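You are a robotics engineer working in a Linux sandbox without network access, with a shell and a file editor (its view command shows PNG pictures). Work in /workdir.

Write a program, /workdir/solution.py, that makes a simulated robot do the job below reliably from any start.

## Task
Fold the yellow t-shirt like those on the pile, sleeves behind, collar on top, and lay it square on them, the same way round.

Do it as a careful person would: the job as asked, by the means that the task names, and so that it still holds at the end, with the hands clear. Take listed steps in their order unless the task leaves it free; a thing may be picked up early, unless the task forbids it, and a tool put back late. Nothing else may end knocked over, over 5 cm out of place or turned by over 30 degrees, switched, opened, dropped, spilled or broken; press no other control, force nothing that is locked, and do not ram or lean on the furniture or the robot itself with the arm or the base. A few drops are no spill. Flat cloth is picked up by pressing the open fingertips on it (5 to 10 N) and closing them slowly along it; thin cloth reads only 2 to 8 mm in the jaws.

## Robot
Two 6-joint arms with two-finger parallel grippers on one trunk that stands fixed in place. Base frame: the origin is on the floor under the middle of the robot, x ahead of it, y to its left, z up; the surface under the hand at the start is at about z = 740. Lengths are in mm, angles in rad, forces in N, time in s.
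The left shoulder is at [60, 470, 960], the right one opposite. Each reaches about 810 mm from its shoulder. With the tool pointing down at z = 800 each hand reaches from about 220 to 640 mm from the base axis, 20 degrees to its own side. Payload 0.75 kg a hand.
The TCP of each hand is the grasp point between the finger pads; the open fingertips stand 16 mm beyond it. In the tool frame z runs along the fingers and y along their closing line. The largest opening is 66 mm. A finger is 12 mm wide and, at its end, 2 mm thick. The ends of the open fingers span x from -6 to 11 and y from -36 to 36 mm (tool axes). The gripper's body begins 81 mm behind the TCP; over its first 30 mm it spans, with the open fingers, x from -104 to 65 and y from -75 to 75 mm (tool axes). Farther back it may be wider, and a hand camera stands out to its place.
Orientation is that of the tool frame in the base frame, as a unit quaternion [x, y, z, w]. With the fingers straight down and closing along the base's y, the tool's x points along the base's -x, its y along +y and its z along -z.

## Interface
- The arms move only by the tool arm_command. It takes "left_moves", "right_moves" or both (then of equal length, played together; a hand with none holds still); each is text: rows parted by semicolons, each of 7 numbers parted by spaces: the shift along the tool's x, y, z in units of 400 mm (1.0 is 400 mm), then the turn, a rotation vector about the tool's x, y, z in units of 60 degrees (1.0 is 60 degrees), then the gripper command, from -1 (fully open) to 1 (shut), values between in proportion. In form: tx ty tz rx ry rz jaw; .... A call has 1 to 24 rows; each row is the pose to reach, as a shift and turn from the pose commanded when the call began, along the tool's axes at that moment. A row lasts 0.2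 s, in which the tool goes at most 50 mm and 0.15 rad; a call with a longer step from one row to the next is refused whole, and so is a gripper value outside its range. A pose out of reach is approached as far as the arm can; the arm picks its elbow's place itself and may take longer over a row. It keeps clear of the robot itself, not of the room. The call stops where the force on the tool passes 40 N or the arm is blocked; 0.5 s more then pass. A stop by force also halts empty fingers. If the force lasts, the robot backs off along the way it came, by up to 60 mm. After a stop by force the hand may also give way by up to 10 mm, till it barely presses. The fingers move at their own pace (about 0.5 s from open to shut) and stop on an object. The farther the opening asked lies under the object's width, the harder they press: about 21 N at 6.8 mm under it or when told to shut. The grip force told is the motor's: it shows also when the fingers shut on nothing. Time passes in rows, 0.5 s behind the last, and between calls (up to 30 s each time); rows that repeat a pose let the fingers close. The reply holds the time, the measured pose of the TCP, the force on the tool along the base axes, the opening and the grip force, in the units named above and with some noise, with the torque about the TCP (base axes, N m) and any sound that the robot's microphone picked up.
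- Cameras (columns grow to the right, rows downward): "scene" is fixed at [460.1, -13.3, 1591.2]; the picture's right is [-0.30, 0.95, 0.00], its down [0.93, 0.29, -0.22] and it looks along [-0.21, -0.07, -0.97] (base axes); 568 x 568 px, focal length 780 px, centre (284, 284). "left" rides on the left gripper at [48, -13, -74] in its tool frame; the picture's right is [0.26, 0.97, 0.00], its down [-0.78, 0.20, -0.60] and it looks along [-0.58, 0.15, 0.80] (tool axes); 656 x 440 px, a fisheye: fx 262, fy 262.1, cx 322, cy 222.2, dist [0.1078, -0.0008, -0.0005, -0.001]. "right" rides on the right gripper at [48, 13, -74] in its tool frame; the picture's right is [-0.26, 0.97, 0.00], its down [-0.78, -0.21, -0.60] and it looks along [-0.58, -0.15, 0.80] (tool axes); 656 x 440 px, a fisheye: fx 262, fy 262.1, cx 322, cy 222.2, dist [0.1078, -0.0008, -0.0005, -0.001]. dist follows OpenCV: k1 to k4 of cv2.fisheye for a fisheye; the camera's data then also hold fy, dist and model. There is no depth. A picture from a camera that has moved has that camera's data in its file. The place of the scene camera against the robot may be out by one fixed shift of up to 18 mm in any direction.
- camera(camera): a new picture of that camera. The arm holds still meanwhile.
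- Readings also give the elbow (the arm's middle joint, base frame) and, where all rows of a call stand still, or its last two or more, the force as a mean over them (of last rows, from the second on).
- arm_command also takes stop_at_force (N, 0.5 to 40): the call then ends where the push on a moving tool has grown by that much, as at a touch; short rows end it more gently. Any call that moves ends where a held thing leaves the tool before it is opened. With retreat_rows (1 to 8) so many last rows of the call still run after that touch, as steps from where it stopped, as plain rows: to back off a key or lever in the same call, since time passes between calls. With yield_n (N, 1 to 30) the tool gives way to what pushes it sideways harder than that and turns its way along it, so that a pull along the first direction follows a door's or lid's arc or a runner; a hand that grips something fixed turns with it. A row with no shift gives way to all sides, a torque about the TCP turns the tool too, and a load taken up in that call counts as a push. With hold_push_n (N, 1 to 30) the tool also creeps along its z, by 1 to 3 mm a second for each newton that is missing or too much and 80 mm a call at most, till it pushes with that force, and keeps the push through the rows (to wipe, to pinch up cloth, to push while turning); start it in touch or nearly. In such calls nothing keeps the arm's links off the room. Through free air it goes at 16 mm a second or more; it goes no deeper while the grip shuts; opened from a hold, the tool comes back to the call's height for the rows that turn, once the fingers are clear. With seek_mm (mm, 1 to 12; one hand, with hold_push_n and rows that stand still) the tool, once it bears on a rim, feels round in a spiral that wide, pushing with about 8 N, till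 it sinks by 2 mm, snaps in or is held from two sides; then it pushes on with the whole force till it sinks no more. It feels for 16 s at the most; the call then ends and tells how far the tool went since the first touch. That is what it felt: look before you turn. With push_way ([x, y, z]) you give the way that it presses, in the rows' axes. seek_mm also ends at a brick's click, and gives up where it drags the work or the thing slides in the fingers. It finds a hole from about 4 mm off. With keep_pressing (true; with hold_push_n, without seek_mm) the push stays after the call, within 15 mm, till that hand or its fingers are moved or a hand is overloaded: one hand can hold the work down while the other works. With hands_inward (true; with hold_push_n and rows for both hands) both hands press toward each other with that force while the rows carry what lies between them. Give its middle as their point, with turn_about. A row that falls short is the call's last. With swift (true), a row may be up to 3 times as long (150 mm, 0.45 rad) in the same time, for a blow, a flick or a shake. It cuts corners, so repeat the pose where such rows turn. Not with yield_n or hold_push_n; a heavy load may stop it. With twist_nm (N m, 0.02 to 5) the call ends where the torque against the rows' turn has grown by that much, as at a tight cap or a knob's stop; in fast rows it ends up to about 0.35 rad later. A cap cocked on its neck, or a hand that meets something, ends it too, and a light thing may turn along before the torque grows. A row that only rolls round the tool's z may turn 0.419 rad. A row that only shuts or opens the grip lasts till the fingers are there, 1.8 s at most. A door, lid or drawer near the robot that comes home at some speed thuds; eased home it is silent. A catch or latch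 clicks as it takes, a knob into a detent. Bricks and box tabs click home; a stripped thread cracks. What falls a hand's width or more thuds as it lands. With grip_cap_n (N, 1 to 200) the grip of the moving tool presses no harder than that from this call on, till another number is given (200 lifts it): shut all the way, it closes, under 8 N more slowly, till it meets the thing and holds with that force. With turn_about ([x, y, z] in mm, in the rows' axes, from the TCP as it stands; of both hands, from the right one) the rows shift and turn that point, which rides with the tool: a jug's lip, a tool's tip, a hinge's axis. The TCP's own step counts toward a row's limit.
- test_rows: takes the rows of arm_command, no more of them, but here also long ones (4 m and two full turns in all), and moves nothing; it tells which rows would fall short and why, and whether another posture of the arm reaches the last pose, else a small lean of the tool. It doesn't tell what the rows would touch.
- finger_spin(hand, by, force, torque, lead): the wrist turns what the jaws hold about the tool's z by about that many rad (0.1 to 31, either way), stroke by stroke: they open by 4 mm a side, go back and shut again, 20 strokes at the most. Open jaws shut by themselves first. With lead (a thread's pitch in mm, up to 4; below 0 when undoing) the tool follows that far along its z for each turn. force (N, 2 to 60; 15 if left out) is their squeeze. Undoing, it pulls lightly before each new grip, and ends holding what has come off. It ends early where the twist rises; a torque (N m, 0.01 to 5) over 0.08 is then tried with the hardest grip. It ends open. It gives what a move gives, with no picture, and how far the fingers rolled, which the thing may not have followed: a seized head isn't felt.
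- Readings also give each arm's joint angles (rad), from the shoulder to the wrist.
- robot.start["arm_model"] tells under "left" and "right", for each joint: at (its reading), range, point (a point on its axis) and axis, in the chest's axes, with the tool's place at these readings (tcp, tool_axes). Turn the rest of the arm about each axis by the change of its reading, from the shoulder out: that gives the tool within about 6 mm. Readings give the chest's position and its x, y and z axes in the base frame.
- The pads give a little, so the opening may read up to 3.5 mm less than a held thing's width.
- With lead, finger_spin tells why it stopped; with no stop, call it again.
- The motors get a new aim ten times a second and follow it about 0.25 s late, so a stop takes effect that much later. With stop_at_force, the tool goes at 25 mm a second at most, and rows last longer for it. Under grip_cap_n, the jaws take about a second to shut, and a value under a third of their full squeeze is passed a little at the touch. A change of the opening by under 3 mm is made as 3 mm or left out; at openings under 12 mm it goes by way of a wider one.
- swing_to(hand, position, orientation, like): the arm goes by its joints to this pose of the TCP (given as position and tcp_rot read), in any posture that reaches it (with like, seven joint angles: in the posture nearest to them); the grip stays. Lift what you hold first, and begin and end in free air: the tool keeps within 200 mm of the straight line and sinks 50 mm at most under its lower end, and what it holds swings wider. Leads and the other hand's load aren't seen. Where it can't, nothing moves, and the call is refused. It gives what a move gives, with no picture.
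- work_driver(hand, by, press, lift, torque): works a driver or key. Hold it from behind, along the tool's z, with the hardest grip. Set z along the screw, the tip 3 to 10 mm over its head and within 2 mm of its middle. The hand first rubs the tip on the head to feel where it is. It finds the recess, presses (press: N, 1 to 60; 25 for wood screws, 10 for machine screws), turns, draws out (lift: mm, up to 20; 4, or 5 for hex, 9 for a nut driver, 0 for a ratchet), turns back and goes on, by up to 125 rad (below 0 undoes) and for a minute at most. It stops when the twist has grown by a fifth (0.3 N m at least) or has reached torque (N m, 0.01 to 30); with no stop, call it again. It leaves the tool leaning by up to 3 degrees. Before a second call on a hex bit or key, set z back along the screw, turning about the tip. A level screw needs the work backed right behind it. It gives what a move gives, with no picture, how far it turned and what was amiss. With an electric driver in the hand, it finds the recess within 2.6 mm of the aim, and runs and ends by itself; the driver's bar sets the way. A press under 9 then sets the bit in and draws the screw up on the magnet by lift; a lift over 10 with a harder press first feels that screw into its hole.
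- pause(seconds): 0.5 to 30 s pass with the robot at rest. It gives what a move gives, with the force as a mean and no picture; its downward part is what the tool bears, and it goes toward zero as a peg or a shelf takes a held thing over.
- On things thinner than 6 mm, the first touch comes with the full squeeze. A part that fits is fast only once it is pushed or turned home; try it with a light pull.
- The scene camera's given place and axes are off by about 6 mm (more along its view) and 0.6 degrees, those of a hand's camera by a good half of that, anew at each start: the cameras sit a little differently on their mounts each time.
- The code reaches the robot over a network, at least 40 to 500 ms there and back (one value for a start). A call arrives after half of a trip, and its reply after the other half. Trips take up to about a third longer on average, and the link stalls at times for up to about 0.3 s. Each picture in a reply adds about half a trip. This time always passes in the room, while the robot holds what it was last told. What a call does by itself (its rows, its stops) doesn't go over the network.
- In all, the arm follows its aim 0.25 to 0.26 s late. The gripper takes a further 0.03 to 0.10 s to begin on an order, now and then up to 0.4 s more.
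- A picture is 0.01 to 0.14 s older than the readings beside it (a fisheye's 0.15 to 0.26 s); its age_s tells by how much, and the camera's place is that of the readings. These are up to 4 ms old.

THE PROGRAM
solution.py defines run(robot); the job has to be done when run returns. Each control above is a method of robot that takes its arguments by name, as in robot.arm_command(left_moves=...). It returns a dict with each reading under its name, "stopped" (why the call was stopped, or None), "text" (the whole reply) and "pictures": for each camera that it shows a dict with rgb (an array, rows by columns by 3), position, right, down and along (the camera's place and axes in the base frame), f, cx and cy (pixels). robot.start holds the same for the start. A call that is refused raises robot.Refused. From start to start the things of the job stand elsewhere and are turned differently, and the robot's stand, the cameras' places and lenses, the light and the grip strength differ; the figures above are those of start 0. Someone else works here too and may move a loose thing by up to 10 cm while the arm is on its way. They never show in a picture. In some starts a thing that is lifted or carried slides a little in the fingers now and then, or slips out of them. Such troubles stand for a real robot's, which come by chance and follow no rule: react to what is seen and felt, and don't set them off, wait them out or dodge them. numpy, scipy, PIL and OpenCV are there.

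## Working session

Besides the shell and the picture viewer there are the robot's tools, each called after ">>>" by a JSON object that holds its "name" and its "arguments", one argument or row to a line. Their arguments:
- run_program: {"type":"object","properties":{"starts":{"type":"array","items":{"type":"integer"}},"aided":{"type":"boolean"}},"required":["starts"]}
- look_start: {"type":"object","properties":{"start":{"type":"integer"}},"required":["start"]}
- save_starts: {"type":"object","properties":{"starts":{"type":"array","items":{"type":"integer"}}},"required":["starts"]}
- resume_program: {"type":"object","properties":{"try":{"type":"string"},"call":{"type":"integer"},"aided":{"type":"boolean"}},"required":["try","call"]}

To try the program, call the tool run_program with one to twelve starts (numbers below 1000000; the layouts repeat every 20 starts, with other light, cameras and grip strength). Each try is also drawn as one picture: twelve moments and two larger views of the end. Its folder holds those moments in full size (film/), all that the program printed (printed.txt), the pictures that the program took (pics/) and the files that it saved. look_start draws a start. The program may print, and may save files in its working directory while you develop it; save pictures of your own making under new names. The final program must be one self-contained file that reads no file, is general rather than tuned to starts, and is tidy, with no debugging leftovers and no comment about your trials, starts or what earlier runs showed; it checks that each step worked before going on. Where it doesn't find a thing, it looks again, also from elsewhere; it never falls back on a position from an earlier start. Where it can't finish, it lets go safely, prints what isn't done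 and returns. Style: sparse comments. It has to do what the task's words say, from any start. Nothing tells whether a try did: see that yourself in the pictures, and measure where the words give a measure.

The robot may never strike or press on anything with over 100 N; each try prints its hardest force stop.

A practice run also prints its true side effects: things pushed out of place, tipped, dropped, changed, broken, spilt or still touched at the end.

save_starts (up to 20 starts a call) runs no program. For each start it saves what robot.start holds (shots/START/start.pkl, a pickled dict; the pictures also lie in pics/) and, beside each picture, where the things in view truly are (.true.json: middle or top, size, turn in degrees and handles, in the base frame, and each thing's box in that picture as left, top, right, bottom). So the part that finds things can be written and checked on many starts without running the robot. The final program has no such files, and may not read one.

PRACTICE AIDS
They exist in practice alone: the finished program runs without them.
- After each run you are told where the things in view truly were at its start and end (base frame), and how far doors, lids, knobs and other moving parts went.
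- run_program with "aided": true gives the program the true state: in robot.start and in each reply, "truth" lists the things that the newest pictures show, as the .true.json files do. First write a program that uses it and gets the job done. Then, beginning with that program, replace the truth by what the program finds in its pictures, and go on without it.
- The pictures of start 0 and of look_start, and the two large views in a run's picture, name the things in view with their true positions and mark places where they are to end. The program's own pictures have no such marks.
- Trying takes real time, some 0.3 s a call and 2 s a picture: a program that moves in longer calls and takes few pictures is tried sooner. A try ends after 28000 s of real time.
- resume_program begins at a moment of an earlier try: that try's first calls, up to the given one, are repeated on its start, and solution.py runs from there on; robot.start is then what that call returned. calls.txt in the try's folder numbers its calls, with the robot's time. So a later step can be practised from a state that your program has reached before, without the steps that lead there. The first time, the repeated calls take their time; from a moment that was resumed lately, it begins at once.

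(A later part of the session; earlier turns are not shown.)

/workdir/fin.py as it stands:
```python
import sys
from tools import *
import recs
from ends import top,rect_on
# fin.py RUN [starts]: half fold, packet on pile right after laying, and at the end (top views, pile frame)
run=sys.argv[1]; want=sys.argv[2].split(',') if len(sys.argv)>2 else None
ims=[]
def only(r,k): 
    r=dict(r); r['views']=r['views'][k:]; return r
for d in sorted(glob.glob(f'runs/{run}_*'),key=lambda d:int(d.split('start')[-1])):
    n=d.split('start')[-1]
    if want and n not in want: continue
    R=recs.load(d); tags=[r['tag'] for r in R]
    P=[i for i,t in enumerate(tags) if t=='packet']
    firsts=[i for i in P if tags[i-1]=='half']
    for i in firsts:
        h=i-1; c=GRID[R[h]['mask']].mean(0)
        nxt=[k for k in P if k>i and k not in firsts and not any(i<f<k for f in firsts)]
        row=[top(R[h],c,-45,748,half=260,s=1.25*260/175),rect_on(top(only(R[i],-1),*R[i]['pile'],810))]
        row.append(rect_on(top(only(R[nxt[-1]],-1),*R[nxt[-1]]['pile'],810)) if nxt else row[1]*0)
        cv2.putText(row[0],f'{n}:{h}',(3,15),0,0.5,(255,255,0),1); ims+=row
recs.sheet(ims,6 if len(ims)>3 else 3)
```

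View /workdir/v/m.png

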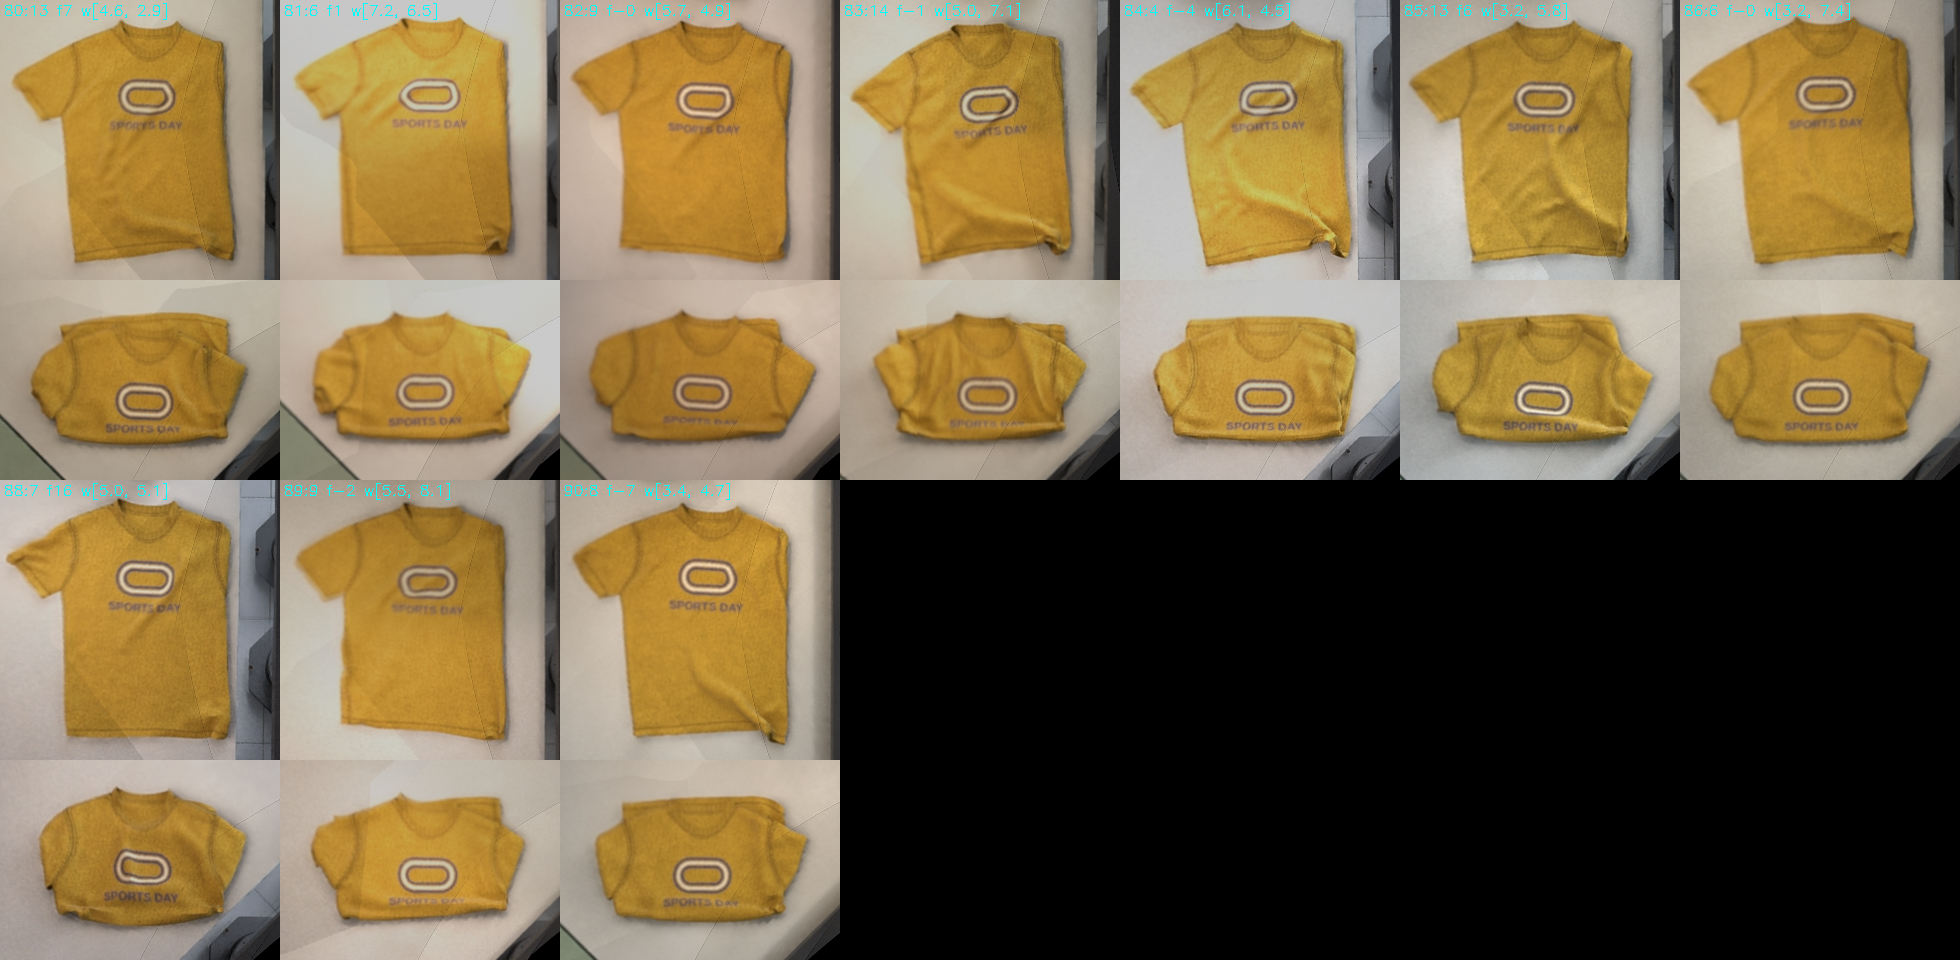

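```bash
cd /workdir && for s in 82 83 84 86 89 90; do echo "== $s"; grep -E "packet|FAULT|pinched|laid" runs/057_start$s/log.txt | tail -9 | cut -c1-200; done; python fin.py 057 82 83 84 86 89 90
```

```text
== 82
[263.2 1531s] pinched | l [566 301 742] d[10 -8 16] F[10 -3 12] w6.6 | r [333   3 742] d[ 8  5 14] F[ 1 -1 12] w6.7
[286.3 1705s] laid 402 room [465.0, 445.0] | l [287 276 754] d[ 4 -3  6] F[ 2 -1  4] w2.8 | r [ 281 -108  745] d[ 5 -2 -3] F[7 7 2] w2.0
[303.2 1772s] pinched | l [573  59 745] d[12 -8 27] F[10 -6 14] w5.7 | r [288  74 742] d[ 6  6 17] F[ -7 -12  10] w4.9
[411.4 2365s] pinched | l [291 185 742] d[-2 -2  2] F[-4  3  6] w0.0 | r [411  65 749] d[ 4  6 21] F[ 1  2 12] w5.2
[417.8 2445s] pinched | l [298 182 743] d[ 5 -5 10] F[ 3  0 17] w3.5 | r [411  65 749] d[ 4  5 21] F[-3 -1 12] w5.2
[430.8 2568s] laid [[283.0, -171.0, 805.0], [409.0, -289.0, 805.0]] | l [ 282 -167  801] d[-1  3 -3] F[0 5 3] w3.2 | r [ 407 -288  800] d[-2  0 -5] F[10  4 -1] w4.8
[450.6 2615s] packet [ 418. -178.] -44 before [ 423. -180.] -45 | l [ 271  297 1232] d[ 1 -3 -3] F[ 2 -2  3] w0.0 | r [ 331 -178 1140] d[ 1  2 -9] F[9 9 8] w0.0
   packet: thick 25 ring [-28. -12.] -0 collar [106.  -1.] box [-140. -105.] [121. 100.]
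   FAULT 7
== 83
[420.3 2508s] pinched | l [554  98 741] d[11 -5 23] F[ 0  1 15] w5.0 | r [293  80 744] d[ 6 10 26] F[ -4 -12  16] w7.1
[524.4 2995s] pinched | l [283 174 742] d[ 4 -1  5] F[-1  3  8] w5.0 | r [399  58 749] d[ 5  9 24] F[-8 -8 12] w6.5
[536.6 3078s] laid [[276.0, -161.0, 805.0], [400.0, -283.0, 805.0]] | l [ 278 -158  803] d[ 1  3 -1] F[-4 16  1] w4.0 | r [ 399 -279  801] d[-1  4 -4] F[10  4 -1] w5.6
[555.2 3110s] packet [ 419. -175.] -45 before [ 418. -177.] -47 | l [ 269  299 1234] d[-1 -1  0] F[ 2 -2  4] w0.0 | r [ 334 -175 1143] d[ 4  2 -7] F[10 10  9] w0.0
   packet: thick 22 ring [-26.   3.] 5 collar [100.  -1.] box [-118. -109.] [129. 107.]
   FAULT 0
[600.3 3199s] packet [ 411. -307.] -10 before [ 410. -307.] -10 | l [ 269  299 1235] d[-1 -1  0] F[ 4 -2  5] w0.0 | r [ 335 -305 1147] d[ 5  1 -2] F[7 3 5] w0.0
   packet: thick 19 ring [-25.   3.] 3 collar [129.  -0.] box [-117. -105.] [128. 104.]
   FAULT 11
== 84
[163.2 896s] pinched | l [568  72 747] d[11 -8 26] F[ 7 -6 16] w6.1 | r [295  71 741] d[ 6  9 22] F[ 2  4 12] w4.5
[278.9 1472s] pinched | l [293 184 745] d[ 5 -2  5] F[ 1 -1  6] w3.4 | r [405  67 747] d[ 5  8 21] F[-9 -8 10] w6.6
[291.8 1598s] laid [[256.0, -171.0, 805.0], [374.0, -297.0, 805.0]] | l [ 260 -168  801] d[ 4  3 -4] F[-4 19  1] w2.9 | r [ 374 -293  800] d[ 0  4 -5] F[10  5 -2] w4.3
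[315.4 1678s] packet [ 396. -193.] -47 before [ 398. -193.] -49 | l [ 269  297 1233] d[-1 -3 -2] F[ 2 -2  4] w0.0 | r [ 335 -192 1144] d[ 5  1 -6] F[9 9 8] w0.0
   packet: thick 27 ring [-28.  -2.] -4 collar [104.  -2.] box [-117. -107.] [129. 102.]
   FAULT 0
[355.5 1803s] packet [ 463. -337.] -5 before [ 457. -336.] -5 | l [ 268  296 1233] d[-2 -4 -2] F[ 2 -3  4] w0.0 | r [ 335 -337 1146] d[ 5 -1 -4] F[8 3 6] w0.0
   packet: thick 21 ring [-26.   1.] -6 collar [107. -12.] box [-116. -103.] [137. 102.]
   FAULT 4
== 86
[228.1 1329s] pinched | l [568  74 748] d[14 -8 30] F[-2  3 16] w3.2 | r [290  72 743] d[ 5  7 18] F[ 2  3 12] w7.4
[360.9 1923s] pinched | l [303 186 746] d[ 5 -5  8] F[-2  2 11] w4.4 | r [418  80 750] d[ 8 10 27] F[ 4  3 13] w6.9
[374.0 2085s] laid [[262.0, -180.0, 805.0], [374.0, -303.0, 805.0]] | l [ 267 -179  808] d[5 0 4] F[ 2 -2  3] w4.1 | r [ 372 -300  802] d[-1  3 -2] F[10  3 -4] w5.8
[392.7 2143s] packet [ 395. -204.] -49 before [ 404. -205.] -50 | l [ 269  299 1233] d[-1 -1 -2] F[ 3 -4  4] w0.0 | r [ 332 -204 1145] d[ 2  1 -4] F[10  8  7] w0.0
   packet: thick 21 ring [-28. -11.] -2 collar [106. -12.] box [-123. -115.] [122. 103.]
   FAULT 0
[433.4 2282s] packet [ 406. -373.] -14 before [ 407. -373.] -14 | l [ 270  298 1233] d[-1 -2 -2] F[ 2 -2  4] w0.0 | r [ 333 -373 1151] d[ 3 -1  2] F[8 2 7] w0.0
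   packet: thick 18 ring [-23.  -4.] -4 collar [110. -13.] box [-117. -106.] [131. 107.]
   FAULT 0
== 89
[301.3 1901s] pinched | l [573  59 742] d[12  1 25] F[ 4 -1 17] w5.5 | r [308  63 741] d[11  2 15] F[ 7 12 14] w8.1
[422.0 2655s] pinched | l [295 167 741] d[5 3 6] F[ 0  2 12] w4.5 | r [416  42 745] d[11  3 20] F[-8 -8 11] w6.1
[434.7 2775s] laid [[286.0, -168.0, 805.0], [389.0, -320.0, 805.0]] | l [ 291 -160  801] d[ 5  7 -4] F[-6 21  2] w3.8 | r [ 390 -321  800] d[ 1 -1 -5] F[ 7  4 -3] w5.1
[453.8 2820s] packet [ 414. -206.] -56 before [ 419. -207.] -58 | l [ 266  299 1233] d[-4 -2 -2] F[ 3 -2  5] w0.0 | r [ 335 -206 1144] d[ 5  1 -6] F[6 6 3] w0.0
   packet: thick 25 ring [-32.   3.] 3 collar [102.   7.] box [-129. -108.] [129. 101.]
   FAULT 0
[496.4 2949s] packet [ 504. -374.] -21 before [ 499. -371.] -22 | l [ 266  298 1232] d[-4 -2 -3] F[ 4 -4  4] w0.0 | r [ 332 -372 1149] d[ 2 -1 -1] F[7 2 7] w0.0
   packet: thick 21 ring [-25.   2.] 2 collar [107.   3.] box [-125. -110.] [128. 105.]
   FAULT 0
== 90
[293.4 1878s] pinched | l [562  46 748] d[13 -9 32] F[-1  2 17] w3.4 | r [306  70 740] d[ 6  9 22] F[-5 -8 12] w4.7
[411.2 2554s] pinched | l [293 172 746] d[ 5 -7  9] F[-1  1 10] w4.3 | r [409  60 748] d[ 6  8 21] F[-8 -8 11] w7.8
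[424.1 2686s] laid [[258.0, -181.0, 805.0], [388.0, -292.0, 805.0]] | l [ 261 -180  806] d[3 0 1] F[ 1 -4  2] w4.0 | r [ 386 -289  800] d[-1  3 -5] F[ 8  3 -2] w4.0
[443.5 2743s] packet [ 395. -184.] -41 before [ 398. -184.] -42 | l [ 270  298 1233] d[ 0 -2 -1] F[ 2 -3  4] w0.0 | r [ 335 -183 1142] d[ 5  1 -7] F[8 6 6] w0.0
   packet: thick 21 ring [-24.  -5.] 1 collar [110.  -4.] box [-122. -108.] [121. 109.]
   FAULT 0
[485.6 2877s] packet [ 471. -357.] 19 before [ 471. -357.] 18 | l [ 270  299 1234] d[ 0 -1 -1] F[ 2 -3  3] w0.0 | r [ 335 -359 1145] d[ 6 -2 -4] F[8 2 4] w0.0
   packet: thick 19 ring [-26.  -7.] 1 collar [107.  -9.] box [-121. -108.] [122. 109.]
   FAULT 0
```

View /workdir/v/m.png

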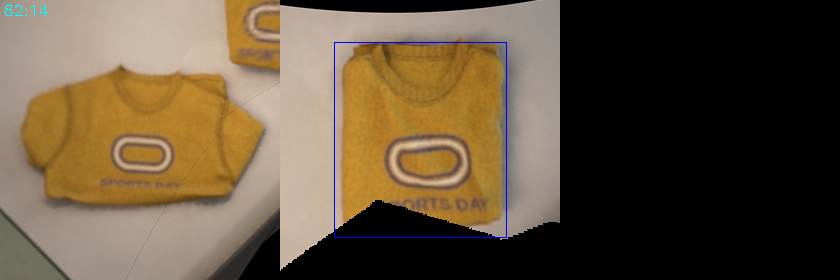

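```bash
cd /workdir && cat fin.py; python fin.py 057 82,83,84,86,89,90
```

```text
import sys
from tools import *
import recs
from ends import top,rect_on
# fin.py RUN [starts]: half fold, packet on pile right after laying, and at the end (top views, pile frame)
run=sys.argv[1]; want=sys.argv[2].split(',') if len(sys.argv)>2 else None
ims=[]
def only(r,k): 
    r=dict(r); r['views']=r['views'][k:]; return r
for d in sorted(glob.glob(f'runs/{run}_*'),key=lambda d:int(d.split('start')[-1])):
    n=d.split('start')[-1]
    if want and n not in want: continue
    R=recs.load(d); tags=[r['tag'] for r in R]
    P=[i for i,t in enumerate(tags) if t=='packet']
    firsts=[i for i in P if tags[i-1]=='half']
    for i in firsts:
        h=i-1; c=GRID[R[h]['mask']].mean(0)
        nxt=[k for k in P if k>i and k not in firsts and not any(i<f<k for f in firsts)]
        row=[top(R[h],c,-45,748,half=260,s=1.25*260/175),rect_on(top(only(R[i],-1),*R[i]['pile'],810))]
        row.append(rect_on(top(only(R[nxt[-1]],-1),*R[nxt[-1]]['pile'],810)) if nxt else row[1]*0)
        cv2.putText(row[0],f'{n}:{h}',(3,15),0,0.5,(255,255,0),1); ims+=row
recs.sheet(ims,6 if len(ims)>3 else 3)
```

View /workdir/v/m.png

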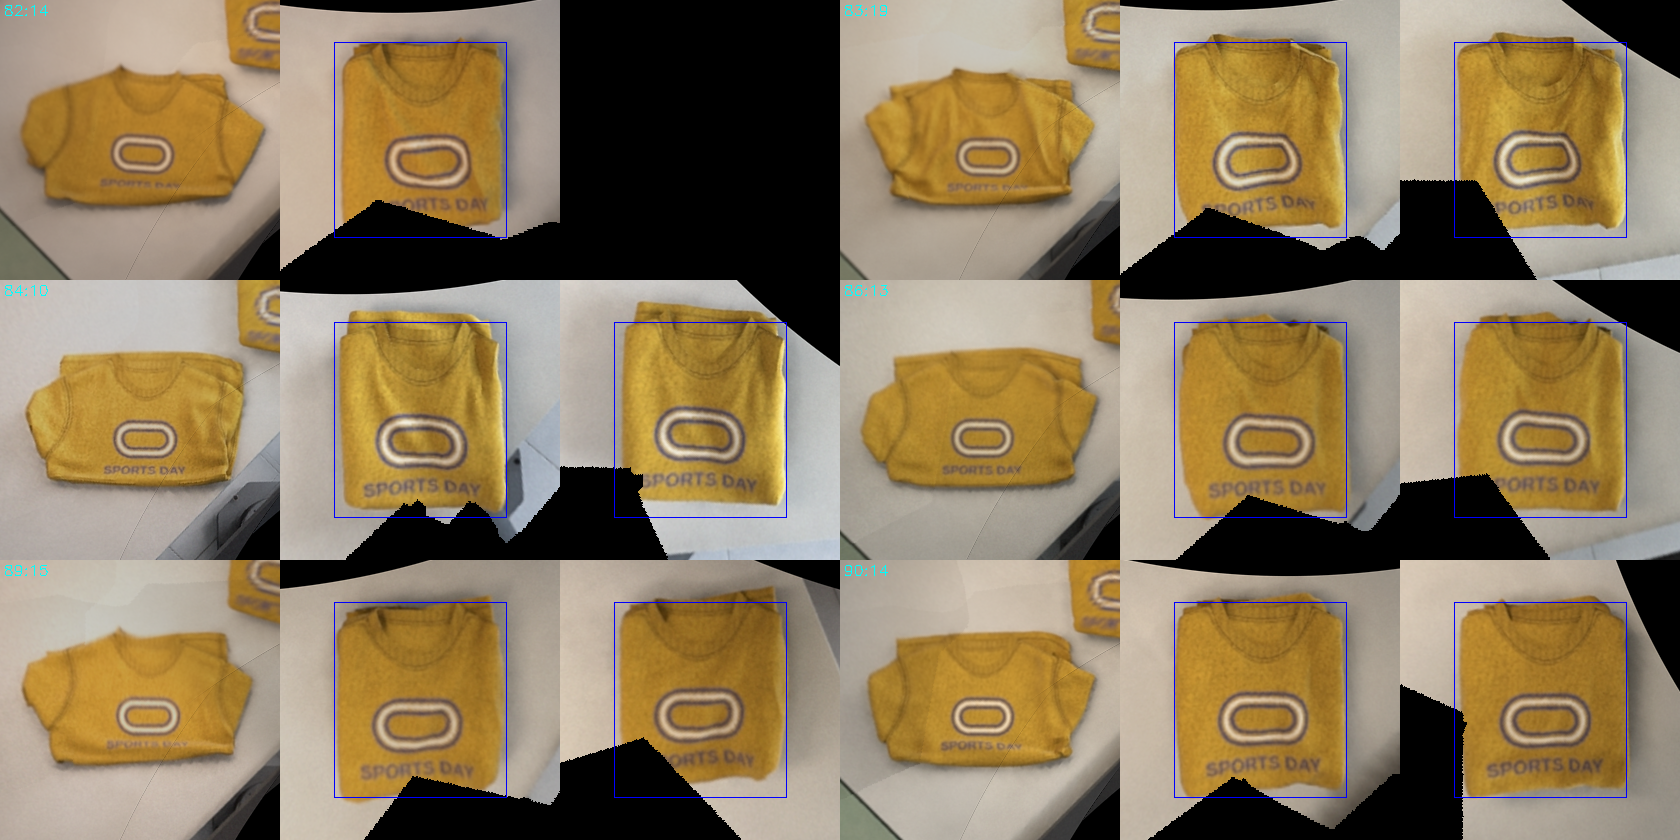

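View /workdir/runs/057_start82/film.png

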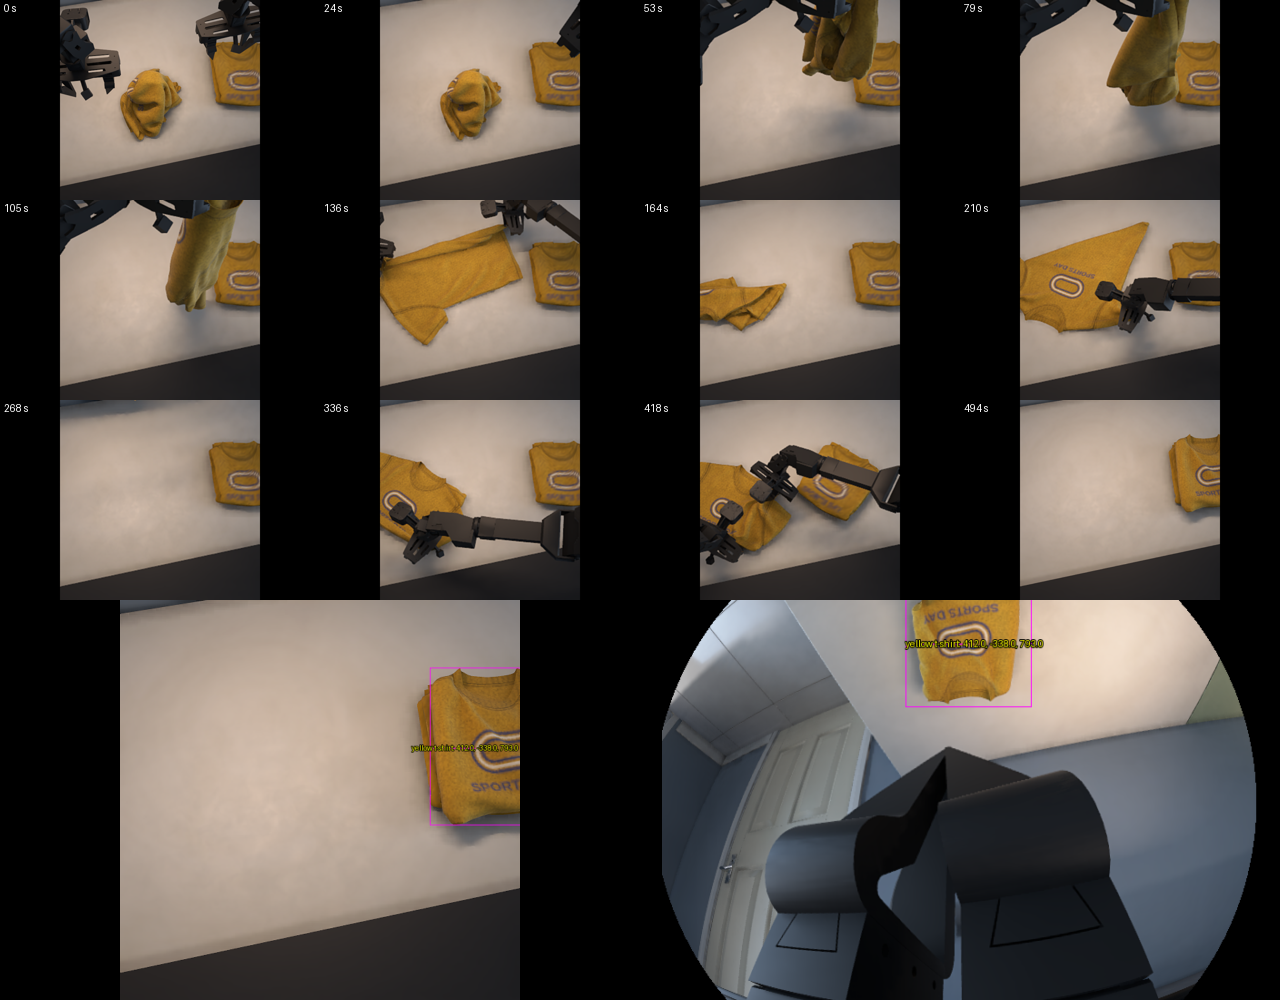

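```bash
cd /workdir && for s in 82 86; do grep -E -A1 "ODD" runs/057_start$s/log.txt | cut -c1-220; done; for s in 82 83 84 86 89 90; do echo == $s; grep -E "lower" runs/057_start$s/log.txt | cut -c1-160 | tail -8; done
```

```text
   ODD stopped in row 14 (right hand): the force on the tool passed its limit at 40 N (the readin {'stopped in row 14 (right hand)': 'the force on the tool passed its limit at 40 N (the readings are from after the stop);
[375.0 2270s] stop | l [ 270  299 1234] d[ 0 -1 -1] F[0 0 0] w0.0 | r [ 365 -275  750] d[-40 209   7] F[ 3  3 -2] w65.9
   ODD stopped in row 6 (right hand): the force on the tool passed its limit at 40 N (the reading {'stopped in row 6 (right hand)': 'the force on the tool passed its limit at 40 N (the readings are from after the stop); 
[295.9 1766s] stop | l [ 271  299 1231] d[ 1 -1 -4] F[1 0 1] w0.0 | r [ 368 -414  743] d[-3 95 -2] F[-1  1  0] w66.0
--
   ODD stopped in row 6 (left hand): the force on the tool passed its limit at 40 N (the readings {'stopped in row 6 (left hand)': 'the force on the tool passed its limit at 40 N (the readings are from after the stop); t
[355.5 1879s] stop | l [295 192 744] d[ -3   0 -27] F[-2  2  7] w49.9 | r [418  72 756] d[  5   4 -16] F[-10  -9   2] w49.5
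== 82
      true pile [ 426. -337.] -10 lower [0. 0.] 0
      true pile [ 455. -197.] -38 lower [0. 0.] 0
      true pile [ 431. -179.] -45 lower [ 7. -3.] -1
      true pile [ 431. -179.] -45 lower [ 7. -3.] -1
      true pile [ 456. -205.] -35 lower [0. 0.] 0
      true pile [ 427. -336.] -11 lower [ 5. -1.] -2
== 83
      true pile [ 388. -346.] -20 lower [8. 4.] -2
      true pile [ 388. -346.] -20 lower [8. 4.] -2
      true pile [ 440. -190.] -40 lower [0. 0.] 0
      true pile [ 421. -174.] -45 lower [ 8. -4.] 0
      true pile [ 421. -174.] -45 lower [ 8. -4.] 0
      true pile [ 452. -204.] -34 lower [0. 0.] 0
      true pile [ 417. -300.] -11 lower [ 6. -2.] -2
      true pile [ 417. -300.] -11 lower [ 6. -2.] -2
== 84
      true pile [ 466. -347.] -4 lower [0. 0.] 0
      true pile [ 387. -212.] -45 lower [ 6. -3.] 0
      true pile [ 401. -197.] -50 lower [ 6. -8.] 1
      true pile [ 401. -197.] -50 lower [ 6. -8.] 1
      true pile [ 464. -335.] -9 lower [0. 0.] 0
      true pile [ 464. -335.] -9 lower [ 1. -8.] -1
== 86
      true pile [ 430. -313.] -21 lower [0. 0.] 0
      true pile [ 446. -277.] -31 lower [0. 0.] 0
      true pile [ 459. -254.] -31 lower [0. 0.] 0
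      true pile [ 404. -210.] -48 lower [ 8. -5.] -1
      true pile [ 404. -210.] -48 lower [ 8. -5.] -1
      true pile [ 452. -251.] -35 lower [0. 0.] 0
      true pile [ 415. -371.] -14 lower [ 2. -0.] -4
      true pile [ 415. -371.] -14 lower [ 2. -0.] -4
== 89
      true pile [ 521. -379.] -16 lower [10.  2.] -2
      true pile [ 364. -253.] -61 lower [8. 4.] -2
      true pile [ 427. -209.] -55 lower [  7. -10.] -1
      true pile [ 427. -209.] -55 lower [  7. -10.] -1
      true pile [ 515. -374.] -19 lower [-1. -3.] -3
== 90
      true pile [ 469. -354.] 19 lower [13.  9.] -3
      true pile [ 394. -193.] -43 lower [ 6. -3.] 0
      true pile [ 402. -185.] -46 lower [ 5. -6.] 1
      true pile [ 402. -185.] -46 lower [ 5. -6.] 1
      true pile [ 470. -347.] 14 lower [5. 6.] -3
```

```bash
cd /workdir && grep -h -B3 -A0 "stop |" runs/057_start82/log.txt runs/057_start86/log.txt | grep -v own | cut -c1-200; grep -h -B8 "stop |" runs/057_start86/log.txt | grep -E "plan|low" | cut -c1-200; echo; grep -h " low |" runs/057_*/log.txt | sed 's/.*| r//' | head -50; cat src/c_arms.py
```

```text
[371.6 2262s] low | l [ 270  299 1234] d[ 0 -1 -1] F[ 2 -3  6] w0.0 | r [ 405 -478  751] d[2 2 6] F[1 0 3] w65.9
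   ODD stopped in row 14 (right hand): the force on the tool passed its limit at 40 N (the readin {'stopped in row 14 (right hand)': 'the force on the tool passed its limit at 40 N (the readings are f
[375.0 2270s] stop | l [ 270  299 1234] d[ 0 -1 -1] F[0 0 0] w0.0 | r [ 365 -275  750] d[-40 209   7] F[ 3  3 -2] w65.9
--
[294.2 1763s] low | l [ 272  299 1231] d[ 1 -1 -4] F[ 4 -3  5] w0.0 | r [ 371 -507  751] d[1 3 6] F[ 1 -1  3] w66.0
   ODD stopped in row 6 (right hand): the force on the tool passed its limit at 40 N (the reading {'stopped in row 6 (right hand)': 'the force on the tool passed its limit at 40 N (the readings are fr
[295.9 1766s] stop | l [ 271  299 1231] d[ 1 -1 -4] F[1 0 1] w0.0 | r [ 368 -414  743] d[-3 95 -2] F[-1  1  0] w66.0
--
   edge 0.012
   half? -46 skew -0.5 back [-154. -157. -160. -161. -160.] lengths [247. 254. 254. 249. 243.] hem 24 sides [[170.0, 194.0, 189.0], [202.0, 224.0, 173.0]] fault -0
   ODD stopped in row 6 (left hand): the force on the tool passed its limit at 40 N (the readings {'stopped in row 6 (left hand)': 'the force on the tool passed its limit at 40 N (the readings are fro
[355.5 1879s] stop | l [295 192 744] d[ -3   0 -27] F[-2  2  7] w49.9 | r [418  72 756] d[  5   4 -16] F[-10  -9   2] w49.5
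      true pile [ 417. -376.] -11 lower [10. -1.] -3
   plan [[1.0, 24.01, 0.09, 125.48], [2.0, 40.77, -0.0, 82.95]] 34
[294.2 1763s] low | l [ 272  299 1231] d[ 1 -1 -4] F[ 4 -3  5] w0.0 | r [ 371 -507  751] d[1 3 6] F[ 1 -1  3] w66.0
      true pile [ 404. -210.] -48 lower [ 8. -5.] -1

 [ 405 -478  751] d[2 2 6] F[1 0 3] w65.9
 [ 548 -335  751] d[ 1 -2  7] F[2 0 3] w65.8
 [305 -88 755] d[ 5  3 10] F[0 1 3] w65.9
 [490 -65 756] d[ 5  2 11] F[2 1 4] w65.9
 [ 441 -172  752] d[2 5 8] F[2 2 2] w66.0
 [ 359 -486  751] d[3 4 6] F[ 2 -1  2] w66.0
 [ 531 -331  752] d[2 3 7] F[4 0 3] w66.0
 [325 -59 754] d[ 1  4 10] F[1 3 2] w66.0
 [499 -73 752] d[1 2 7] F[4 3 3] w66.0
 [ 424 -474  750] d[4 4 5] F[ 3 -1  3] w65.9
 [ 618 -371  752] d[2 2 7] F[4 0 2] w65.9
 [ 265 -274  753] d[5 4 8] F[1 2 3] w65.9
 [ 265 -113  753] d[2 4 8] F[0 2 3] w65.9
 [ 484 -101  748] d[-1  1  4] F[-14 -12   2] w65.9
 [ 371 -507  751] d[1 3 6] F[ 1 -1  3] w66.0
 [ 353 -436  752] d[ 4 -3  7] F[ 2 -1  2] w66.0
 [ 370 -395  749] d[ 3 -3  4] F[ 2 -1  3] w65.8
 [ 567 -383  749] d[ 3 -2  4] F[3 0 3] w66.0
 [ 261 -124  755] d[ 2  6 10] F[1 3 2] w65.5
 [ 497 -105  758] d[ 2  4 14] F[3 4 3] w66.0
 [ 572 -188  752] d[0 5 8] F[4 2 3] w65.8
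 [ 461 -493  749] d[ 0 -1  4] F[2 0 2] w65.7
 [ 601 -256  756] d[ 5 -2 11] F[4 1 2] w65.8
 [ 597 -568  753] d[ 4 -3  8] F[ 4 -2  2] w66.0
 [ 263 -354  753] d[ 6 -1  8] F[2 1 3] w66.0
 [351 -77 751] d[ 5 -1  6] F[-2 -3  3] w66.0
 [ 532 -198  754] d[ 3 -2 10] F[3 2 3] w66.0
 [ 479 -497  747] d[3 3 3] F[ 2 -1  2] w66.0
 [ 613 -325  749] d[3 2 5] F[ 0 -1  2] w66.0
 [ 269 -260  752] d[3 2 7] F[1 1 3] w65.7
 [ 259 -117  753] d[2 5 8] F[0 2 2] w65.4
 [466 -73 751] d[2 2 7] F[2 2 2] w65.4
 [ 480 -144  754] d[2 4 9] F[1 1 3] w66.0
 [ 367 -499  751] d[3 0 6] F[ 1 -1  2] w66.0


# ---------------------------------------------------------------- moving

class Trouble(Exception):
    """A step did not work out."""


class Arms:
    """Moves both hands along true poses, allowing for the calibrated joint offsets."""

    def __init__(self, robot):
        self.robot, self.now = robot, robot.start
        self.error = {h: np.zeros(12) for h in HANDS}
        self.sent = {h: self.read(h) for h in HANDS}
        self.wish = dict(self.sent)
        self.jaw = {h: OPEN if self.width(h) > 30 else SHUT for h in HANDS}

    def read(self, h):
        return vec(*self.now[h + '_position']), Rot.from_quat(self.now[h + '_tcp_rot'])

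    def true(self, h):
        p, r = self.read(h)
        shift, turn = np.split(jacobian(h, p, r) @ self.error[h][:6], 2)
        return p + shift, Rot.from_rotvec(turn) * r

    def tip(self, h):
        p, r = self.true(h)
        return p + r.apply(TIP * UP)

    def width(self, h):
        return self.now[h + '_grip_width']

    def holds(self, h):
        return self.jaw[h] == SHUT and self.width(h) > 0.7

    def lag(self, h):
        return self.sent[h][0] - self.read(h)[0]

    def stay(self, h):
        """After a stop or a swing, the next rows count from where the hand was read."""
        self.sent[h], self.wish[h] = self.read(h), (self.tip(h), self.true(h)[1])

    def order(self, h, tip, r):
        """The pose to command so that the fingertips come to tip, or as near as they can."""
        lean = r
        for _ in range(2):
            p, lean = leaned(h, tip - lean.apply(TIP * UP), r)
        shift, turn = np.split(jacobian(h, p, lean) @ self.error[h][:6], 2)
        return leaned(h, p - shift, Rot.from_rotvec(-turn) * lean, 1.0)

    def plan(self, ways, step):
        """Rows for ways of equal length; a way's points are (fingertips' place, orientation, jaw), None for unchanged."""
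        wish = {h: (self.wish[h][0], self.wish[h][1], self.jaw[h]) for h in ways}
        last = {h: (*self.sent[h], self.jaw[h]) for h in ways}
        rows = []
        for points in zip(*ways.values()):
            to = {h: tuple(old if new is None else new for new, old in zip((*point, None, None, None), wish[h]))
                  for h, point in zip(ways, points)}
            for mid in between(wish, to, step, 0.13):
                mid = {h: (*self.order(h, p, r), jaw) for h, (p, r, jaw) in mid.items()}
                rows += between(last, mid, 49.0, 0.148)
                last = mid
            wish = to
        return rows, wish

    def play(self, rows, **options):
        """Send rows; False if a call was stopped or fell short."""
        for first in range(0, len(rows), 24):
            part, moves = rows[first:first + 24], {}
            for h in part[0]:
                p0, r0 = self.sent[h]
                numbers = [(*r0.inv().apply(p - p0) / 400, *(r0.inv() * r).as_rotvec() * 3 / np.pi, jaw) for p, r, jaw in (row[h] for row in part)]
                moves[h + '_moves'] = ';'.join(' '.join(f'{n:.5f}' for n in row) for row in numbers)
            self.now = self.robot.arm_command(**moves, **options)
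            note_reply(self)  #dev
            if self.now['stopped'] or any('out of reach' in key and value for key, value in self.now.items()):
                for h in part[0]:
                    self.stay(h)
                return False
            for h, (p, r, self.jaw[h]) in part[-1].items():
                self.sent[h] = (p, r)
            note_sent(self)  #dev
        return True

    def go(self, ways, step=45.0, rest=0, **options):
        ways = {h: way if isinstance(way, list) else [way] for h, way in ways.items()}
        rows, wish = self.plan(ways, step)
        if not self.play(rows + rows[-1:] * rest, **options):
            return False
        self.wish.update({h: wish[h][:2] for h in ways})
        return True

    def must(self, ways, step=45.0, rest=0):
        """Like go; where an arm fell short it heads for the way's end once more."""
        if self.go(ways, step, rest):
            return
        ends = {h: [None] * 3 for h in ways}
        for h, way in ways.items():
            for point in way if isinstance(way, list) else [way]:
                ends[h] = [old if new is None else new for new, old in zip((*point, None, None, None), ends[h])]
        if self.now['stopped'] or not self.go({h: tuple(end) for h, end in ends.items()}, step, rest):
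            raise Trouble(self.now['stopped'] or 'an arm did not get to its place')

    def rest(self, h, tip, r):
        """Swing a hand to a place in a posture like the first one, which also unwinds its wrist."""
        p, q = self.order(h, tip, r)
        try:
            self.now = self.robot.swing_to(hand=h, position=p.tolist(), orientation=q.as_quat().tolist(), like=list(self.robot.start[h + '_joint angles']))
        except self.robot.Refused as why:
            log('   SWING REFUSED', why)  #dev
            self.go({h: (tip, r)})
            return
        log('   SWING', self.now['text'][-300:].replace('\n', ' | '))  #dev
        self.stay(h)

    def view(self, h):
        pic = self.robot.camera(camera=h)['pictures'][h]
        return View(pic, h, self.read(h)).correct(self.error[h])


def between(a, b, step, turn):
    """Even steps from the hands' poses a to their poses b."""
    turns = {h: (a[h][1].inv() * b[h][1]).as_rotvec() for h in a}
    n = max(1, int(np.ceil(max(max(norm(b[h][0] - a[h][0]) / step, norm(turns[h]) / turn) for h in a))))
    return [{h: (a[h][0] + (b[h][0] - a[h][0]) * s, a[h][1] * Rot.from_rotvec(turns[h] * s), b[h][2]) for h in a}
            for s in np.arange(1, n + 1) / n]


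def jaw_for(opening):
    return 1.0 - opening / 33.0


def grip_pose(h, tip, facing=None, most=42.0):
    """An orientation for pinching at tip with both fingertips level, facing (square to the closing line) as near as can be."""
    ahead = heading(h, tip)
    off = 0.0 if facing is None else wrap(facing - ahead, 180.0)
    for share in (1.0, 0.8, 0.6, 0.4, 0.2, 0.0):
        for tilt in np.arange(0.0, most + 1, 3.0):
            r = aim(ahead + off * share, tilt)
            z = r.apply(UP)
            if all(reaches(h, tip - TIP * z + dz * UP, z) for dz in (-12.0, 40.0)):
                return r
    return None
```

```bash
cd /workdir && cat hstat.py | head -50; python hstat.py 056 | cut -c1-220; grep -n "steps = " old/src055/g_pile.py; grep -n "self.pinch(line" old/src055/h_job.py
```

```text
import sys,re
from tools import *
import recs
nums=lambda x:[float(v) for v in re.findall(r'-?\d+\.?\d*',x)]
def fold_edge(mask,ang):
    pts=rim(mask,3.0); c=GRID[mask].mean(0)
    for _ in range(3):
        o=Pose(c,ang).own(pts); s=(np.abs(o[:,1])<115)&(o[:,0]<0)
        k,b=np.polyfit(o[s,1],o[s,0],1); ang=ang-np.degrees(np.arctan(k))
    o=Pose(c,ang).own(pts); s=(np.abs(o[:,1])<115)&(o[:,0]<0)
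    return Pose(Pose(c,ang).place(o[s,0].mean()-1.5,0),ang), np.polyfit(o[s,1],o[s,0],2)[0]*115**2
def cases(runs):
  for run in runs:
    for d in sorted(glob.glob(f'runs/{run}_*'),key=lambda d:int(d.split('start')[-1])):
        if not os.path.exists(d+'/log.txt'): continue
        L=open(d+'/log.txt').read().splitlines()
        T=[i for i,l in enumerate(L) if '] halved |' in l]
        if not T: continue
        R=recs.load(d)
        for i in T:
            t=nums(L[i])[0]
            pre=[k for k,r in enumerate(R) if r['clock']<t]; post=[k for k,r in enumerate(R) if r['clock']>t]
            if not pre or not post: continue
            pin=[l for l in L[:i] if '] pinched |' in l][-1]
            yield d,pre[-1],R[pre[-1]],R[post[0]],pin,L[i]
if __name__=='__main__':
  for d,k,a,b,pin,end in cases(sys.argv[1:]):
    ta,tb=[[t for t in r['truth'] if t['name']=='yellow t-shirt'] for r in (a,b)]
    if not ta or not tb: continue
    ta,tb=ta[0],tb[0]
    l,r=[vec(*nums(s)[:2]) for s in pin.split('|')[1:3]]; w=[nums(s)[-1] for s in pin.split('|')[1:3]]
    line=Pose((l+r)/2,bearing(l-r)-90)
    H=line.own(np.array(ta['own_corners'])[:2,:2]); H=H[np.argsort(H[:,1])]; N=line.own(vec(*ta['neck'][:2]))
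    f,sag=fold_edge(b['mask'],-45)
    H2=f.own(np.array(tb['own_corners'])[:2,:2]); H2=H2[np.argsort(H2[:,1])]; N2=f.own(vec(*tb['neck'][:2]))
    m=H2[:,1].mean()
    print(f"{d[5:].replace('_start','.')}:{k:<2} span {norm(l-r):.0f} w{w} Hn {H[0].round()} Hf {H[1].round()} N {N.round()} -> ang {f.angle:.0f} sag {sag:.0f} Hn {(H2[0]-(0,m)).round()} Hf {(H2[1]-(0,m)).round()} N {(N2-(0,m)).round()}".replace('.]',']').replace('. ',' '))
056.64:6  span 278 w[5.5, 2.0] Hn [-226 -191] Hf [-229  139] N [225  -5] -> ang -46 sag 6 Hn [ 230 -137] Hf [229 137] N [252  -9]
056.64:22 span 271 w[7.3, 4.4] Hn [-239 -178] Hf [-239  141] N [220 -12] -> ang -40 sag 5 Hn [ 238 -143] Hf [211 143] N [245   9]
056.65:6  span 284 w[6.6, 5.7] Hn [-240 -153] Hf [-254  129] N [217   2] -> ang -46 sag 2 Hn [ 236 -164] Hf [243 164] N [223  12]
056.66:4  span 266 w[3.1, 5.0] Hn [-239 -146] Hf [-224  118] N [225 -11] -> ang -44 sag 5 Hn [ 235 -138] Hf [225 138] N [248   0]
056.66:14 span 268 w[5.4, 5.1] Hn [-234 -192] Hf [-242  142] N [228 -10] -> ang -43 sag 4 Hn [ 196 -151] Hf [201 151] N [243  -1]
056.66:24 span 277 w[4.4, 6.2] Hn [-242 -172] Hf [-239  145] N [218 -15] -> ang -42 sag 4 Hn [ 185 -142] Hf [162 142] N [246 -28]
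056.67:6  span 286 w[2.5, 5.5] Hn [-227 -190] Hf [-236  127] N [228   5] -> ang -45 sag 5 Hn [ 231 -149] Hf [217 149] N [235  27]
056.68:16 span 286 w[6.3, 2.7] Hn [-209 -187] Hf [-247  134] N [223  -2] -> ang -43 sag 2 Hn [ 203 -140] Hf [190 140] N [235 -15]
056.69:15 span 264 w[4.8, 6.0] Hn [-241 -162] Hf [-233  164] N [215 -12] -> ang -39 sag 6 Hn [ 230 -163] Hf [216 163] N [226 -13]
056.70:4  span 257 w[5.9, 5.9] Hn [-205 -156] Hf [-236  102] N [229  -4] -> ang -43 sag 6 Hn [ 214 -145] Hf [214 145] N [244  -6]
056.70:13 span 289 w[5.0, 6.3] Hn [-234 -183] Hf [-248  136] N [220  -7] -> ang -44 sag 2 Hn [ 215 -150] Hf [204 150] N [228 -23]
056.71:11 span 261 w[2.1, 2.6] Hn [-189 -151] Hf [-234  127] N [229  -1] -> ang -44 sag 8 Hn [ 200 -110] Hf [164 110] N [265  -6]
056.72:11 span 276 w[4.4, 5.2] Hn [-234 -192] Hf [-251  121] N [220  -6] -> ang -47 sag 5 Hn [ 194 -136] Hf [205 136] N [235  -0]
056.72:21 span 294 w[6.8, 3.9] Hn [-231 -202] Hf [-238  133] N [225  -9] -> ang -43 sag 2 Hn [ 238 -155] Hf [220 155] N [232 -10]
056.73:9  span 285 w[2.0, 3.1] Hn [-223 -203] Hf [-239  116] N [228   2] -> ang -44 sag 6 Hn [ 190 -157] Hf [221 157] N [251  14]
056.73:17 span 275 w[3.7, 3.1] Hn [-230 -164] Hf [-240  104] N [230 -20] -> ang -45 sag 13 Hn [ 197 -139] Hf [180 139] N [244 -20]
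056.75:6  span 275 w[5.5, 2.3] Hn [-239 -161] Hf [-254  122] N [207   5] -> ang -44 sag 6 Hn [ 239 -153] Hf [245 153] N [233   8]
056.75:15 span 285 w[2.3, 2.3] Hn [-224 -175] Hf [-254  127] N [219   4] -> ang -44 sag 2 Hn [ 205 -150] Hf [200 150] N [255  -4]
056.75:21 span 269 w[2.6, 5.5] Hn [-229 -147] Hf [-248  129] N [222 -25] -> ang -45 sag 6 Hn [ 195 -145] Hf [225 145] N [245 -20]
056.77:6  span 281 w[5.8, 4.3] Hn [-222 -155] Hf [-243  146] N [217  -8] -> ang -45 sag 3 Hn [ 221 -141] Hf [229 141] N [231 -33]
92:    steps = [(0, 36, 150), (0, 32, 8), *((share, 6, 12) for share in np.linspace(0, 1, 7)), (1, 26, 16), (1, 34, 150)]
225:        self.pinch(line)
```

```bash
cd /workdir && for s in 80 81 82 83 84 85 86 88 89 90; do echo "== $s"; awk '/flat\?/{buf=$0; next} /pinched/{buf=buf "\n" $0} /TRY 0/{print buf; print $0}' runs/057_start$s/log.txt | sed -E 's/F\[[^]]*\]//g; s/d\[[^]]*\]//g' | cut -c1-150; done
```

```text
== 80
   flat? -93 ring -90 across -153 169 sleeves -150 273 hem [-220. -240. -254.] top [204. 218. 206.]
[395.7 2562s] pinched | l [575  57 747]   w3.2 | r [299  70 743]   w3.5
[401.8 2610s] pinched | l [571  59 747]   w4.6 | r [305  72 743]   w3.2
[407.9 2653s] pinched | l [571  59 747]   w4.6 | r [310  71 743]   w2.9
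[413.4 2694s] pinched | l [571  59 747]   w4.6 | r [316  72 744]   w2.9
TRY 0 A 194.0 -145.0 197.0 158.0 203.0 -20.0 0.49 771.0 2.9 2.9
== 81
   flat? -93 ring -91 across -157 175 sleeves -148 271 hem [-232. -239. -245.] top [206. 224. 209.]
[256.7 1321s] pinched | l [580  60 746]   w3.5 | r [295  76 742]   w3.5
[263.4 1366s] pinched | l [578  59 746]   w3.5 | r [301  78 742]   w3.8
[270.1 1411s] pinched | l [572  59 746]   w7.2 | r [306  77 742]   w6.5
TRY 0 D 168.0 -155.0 161.0 142.0 217.0 2.0 0.45 782.0 3.5 3.5
== 82
   flat? -93 ring -90 across -163 168 sleeves -163 268 hem [-234. -226. -225.] top [211. 226. 213.]
[303.2 1772s] pinched | l [573  59 745]   w5.7 | r [288  74 742]   w4.9
TRY 0 A 207.0 -128.0 178.0 176.0 216.0 -13.0 0.47 771.0 3.1 2.9
== 83
   flat? -86 ring -83 across -143 179 sleeves -144 274 hem [-228. -208. -222.] top [215. 239. 216.]
[414.8 2466s] pinched | l [556  99 741]   w4.0 | r [287  77 744]   w4.0
[420.3 2508s] pinched | l [554  98 741]   w5.0 | r [293  80 744]   w7.1
TRY 0 C 191.0 -155.0 172.0 131.0 206.0 -6.0 0.45 789.0 4.3 4.0
== 84
   flat? -89 ring -85 across -146 175 sleeves -144 276 hem [-222. -233. -247.] top [201. 217. 209.]
[163.2 896s] pinched | l [568  72 747]   w6.1 | r [295  71 741]   w4.5
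TRY 0 A 191.0 -166.0 218.0 128.0 211.0 -11.0 0.46 777.0 2.9 4.3
== 85
   flat? -92 ring -92 across -171 165 sleeves -171 268 hem [-227. -231. -246.] top [214. 223. 207.]
[440.2 2787s] pinched | l [579  69 746]   w3.2 | r [291  78 743]   w4.2
[451.4 2862s] pinched | l [577  69 746]   w3.8 | r [295  79 744]   w3.8
[457.4 2906s] pinched | l [571  70 746]   w2.9 | r [301  80 744]   w5.8
[463.5 2948s] pinched | l [568  69 746]   w3.2 | r [301  80 744]   w5.8
TRY 0 B 191.0 -119.0 216.0 157.0 205.0 -29.0 0.48 780.0 2.9 3.2
== 86
   flat? -90 ring -89 across -167 169 sleeves -162 273 hem [-230. -241. -255.] top [208. 215. 207.]
[211.0 1216s] pinched | l [582  75 748]   w4.4 | r [290  72 744]   w7.4
[216.8 1253s] pinched | l [578  75 748]   w3.2 | r [290  72 743]   w7.4
[222.5 1292s] pinched | l [574  75 748]   w3.2 | r [290  72 743]   w7.4
[228.1 1329s] pinched | l [568  74 748]   w3.2 | r [290  72 743]   w7.4
TRY 0 B 154.0 -140.0 221.0 157.0 213.0 -3.0 0.47 778.0 3.0 3.0
== 88
   flat? -93 ring -92 across -166 159 sleeves -163 278 hem [-228. -233. -236.] top [214. 221. 219.]
[234.4 1463s] pinched | l [576  64 746]   w4.0 | r [296  76 741]   w5.3
[240.5 1525s] pinched | l [573  63 746]   w3.3 | r [296  76 741]   w5.2
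[246.3 1576s] pinched | l [567  62 746]   w3.7 | r [296  76 741]   w5.2
[252.1 1630s] pinched | l [564  62 745]   w5.0 | r [296  76 741]   w5.1
TRY 0 C 129.0 -129.0 144.0 129.0 224.0 -2.0 0.46 772.0 4.0 2.4
== 89
   flat? -94 ring -90 across -151 166 sleeves -146 270 hem [-230. -221. -220.] top [208. 225. 208.]
[301.3 1901s] pinched | l [573  59 742]   w5.5 | r [308  63 741]   w8.1
TRY 0 D 230.0 -149.0 171.0 158.0 216.0 -14.0 0.47 774.0 2.9 3.1
== 90
   flat? -95 ring -93 across -167 166 sleeves -158 270 hem [-215. -231. -246.] top [203. 210. 204.]
[270.8 1678s] pinched | l [576  45 748]   w3.4 | r [290  68 740]   w3.1
[281.6 1768s] pinched | l [572  45 748]   w3.4 | r [295  69 740]   w3.1
[287.2 1819s] pinched | l [567  45 748]   w3.7 | r [300  69 740]   w3.4
[293.4 1878s] pinched | l [562  46 748]   w3.4 | r [306  70 740]   w4.7
TRY 0 B 180.0 -189.0 204.0 132.0 206.0 -8.0 0.47 773.0 3.4 4.0
```

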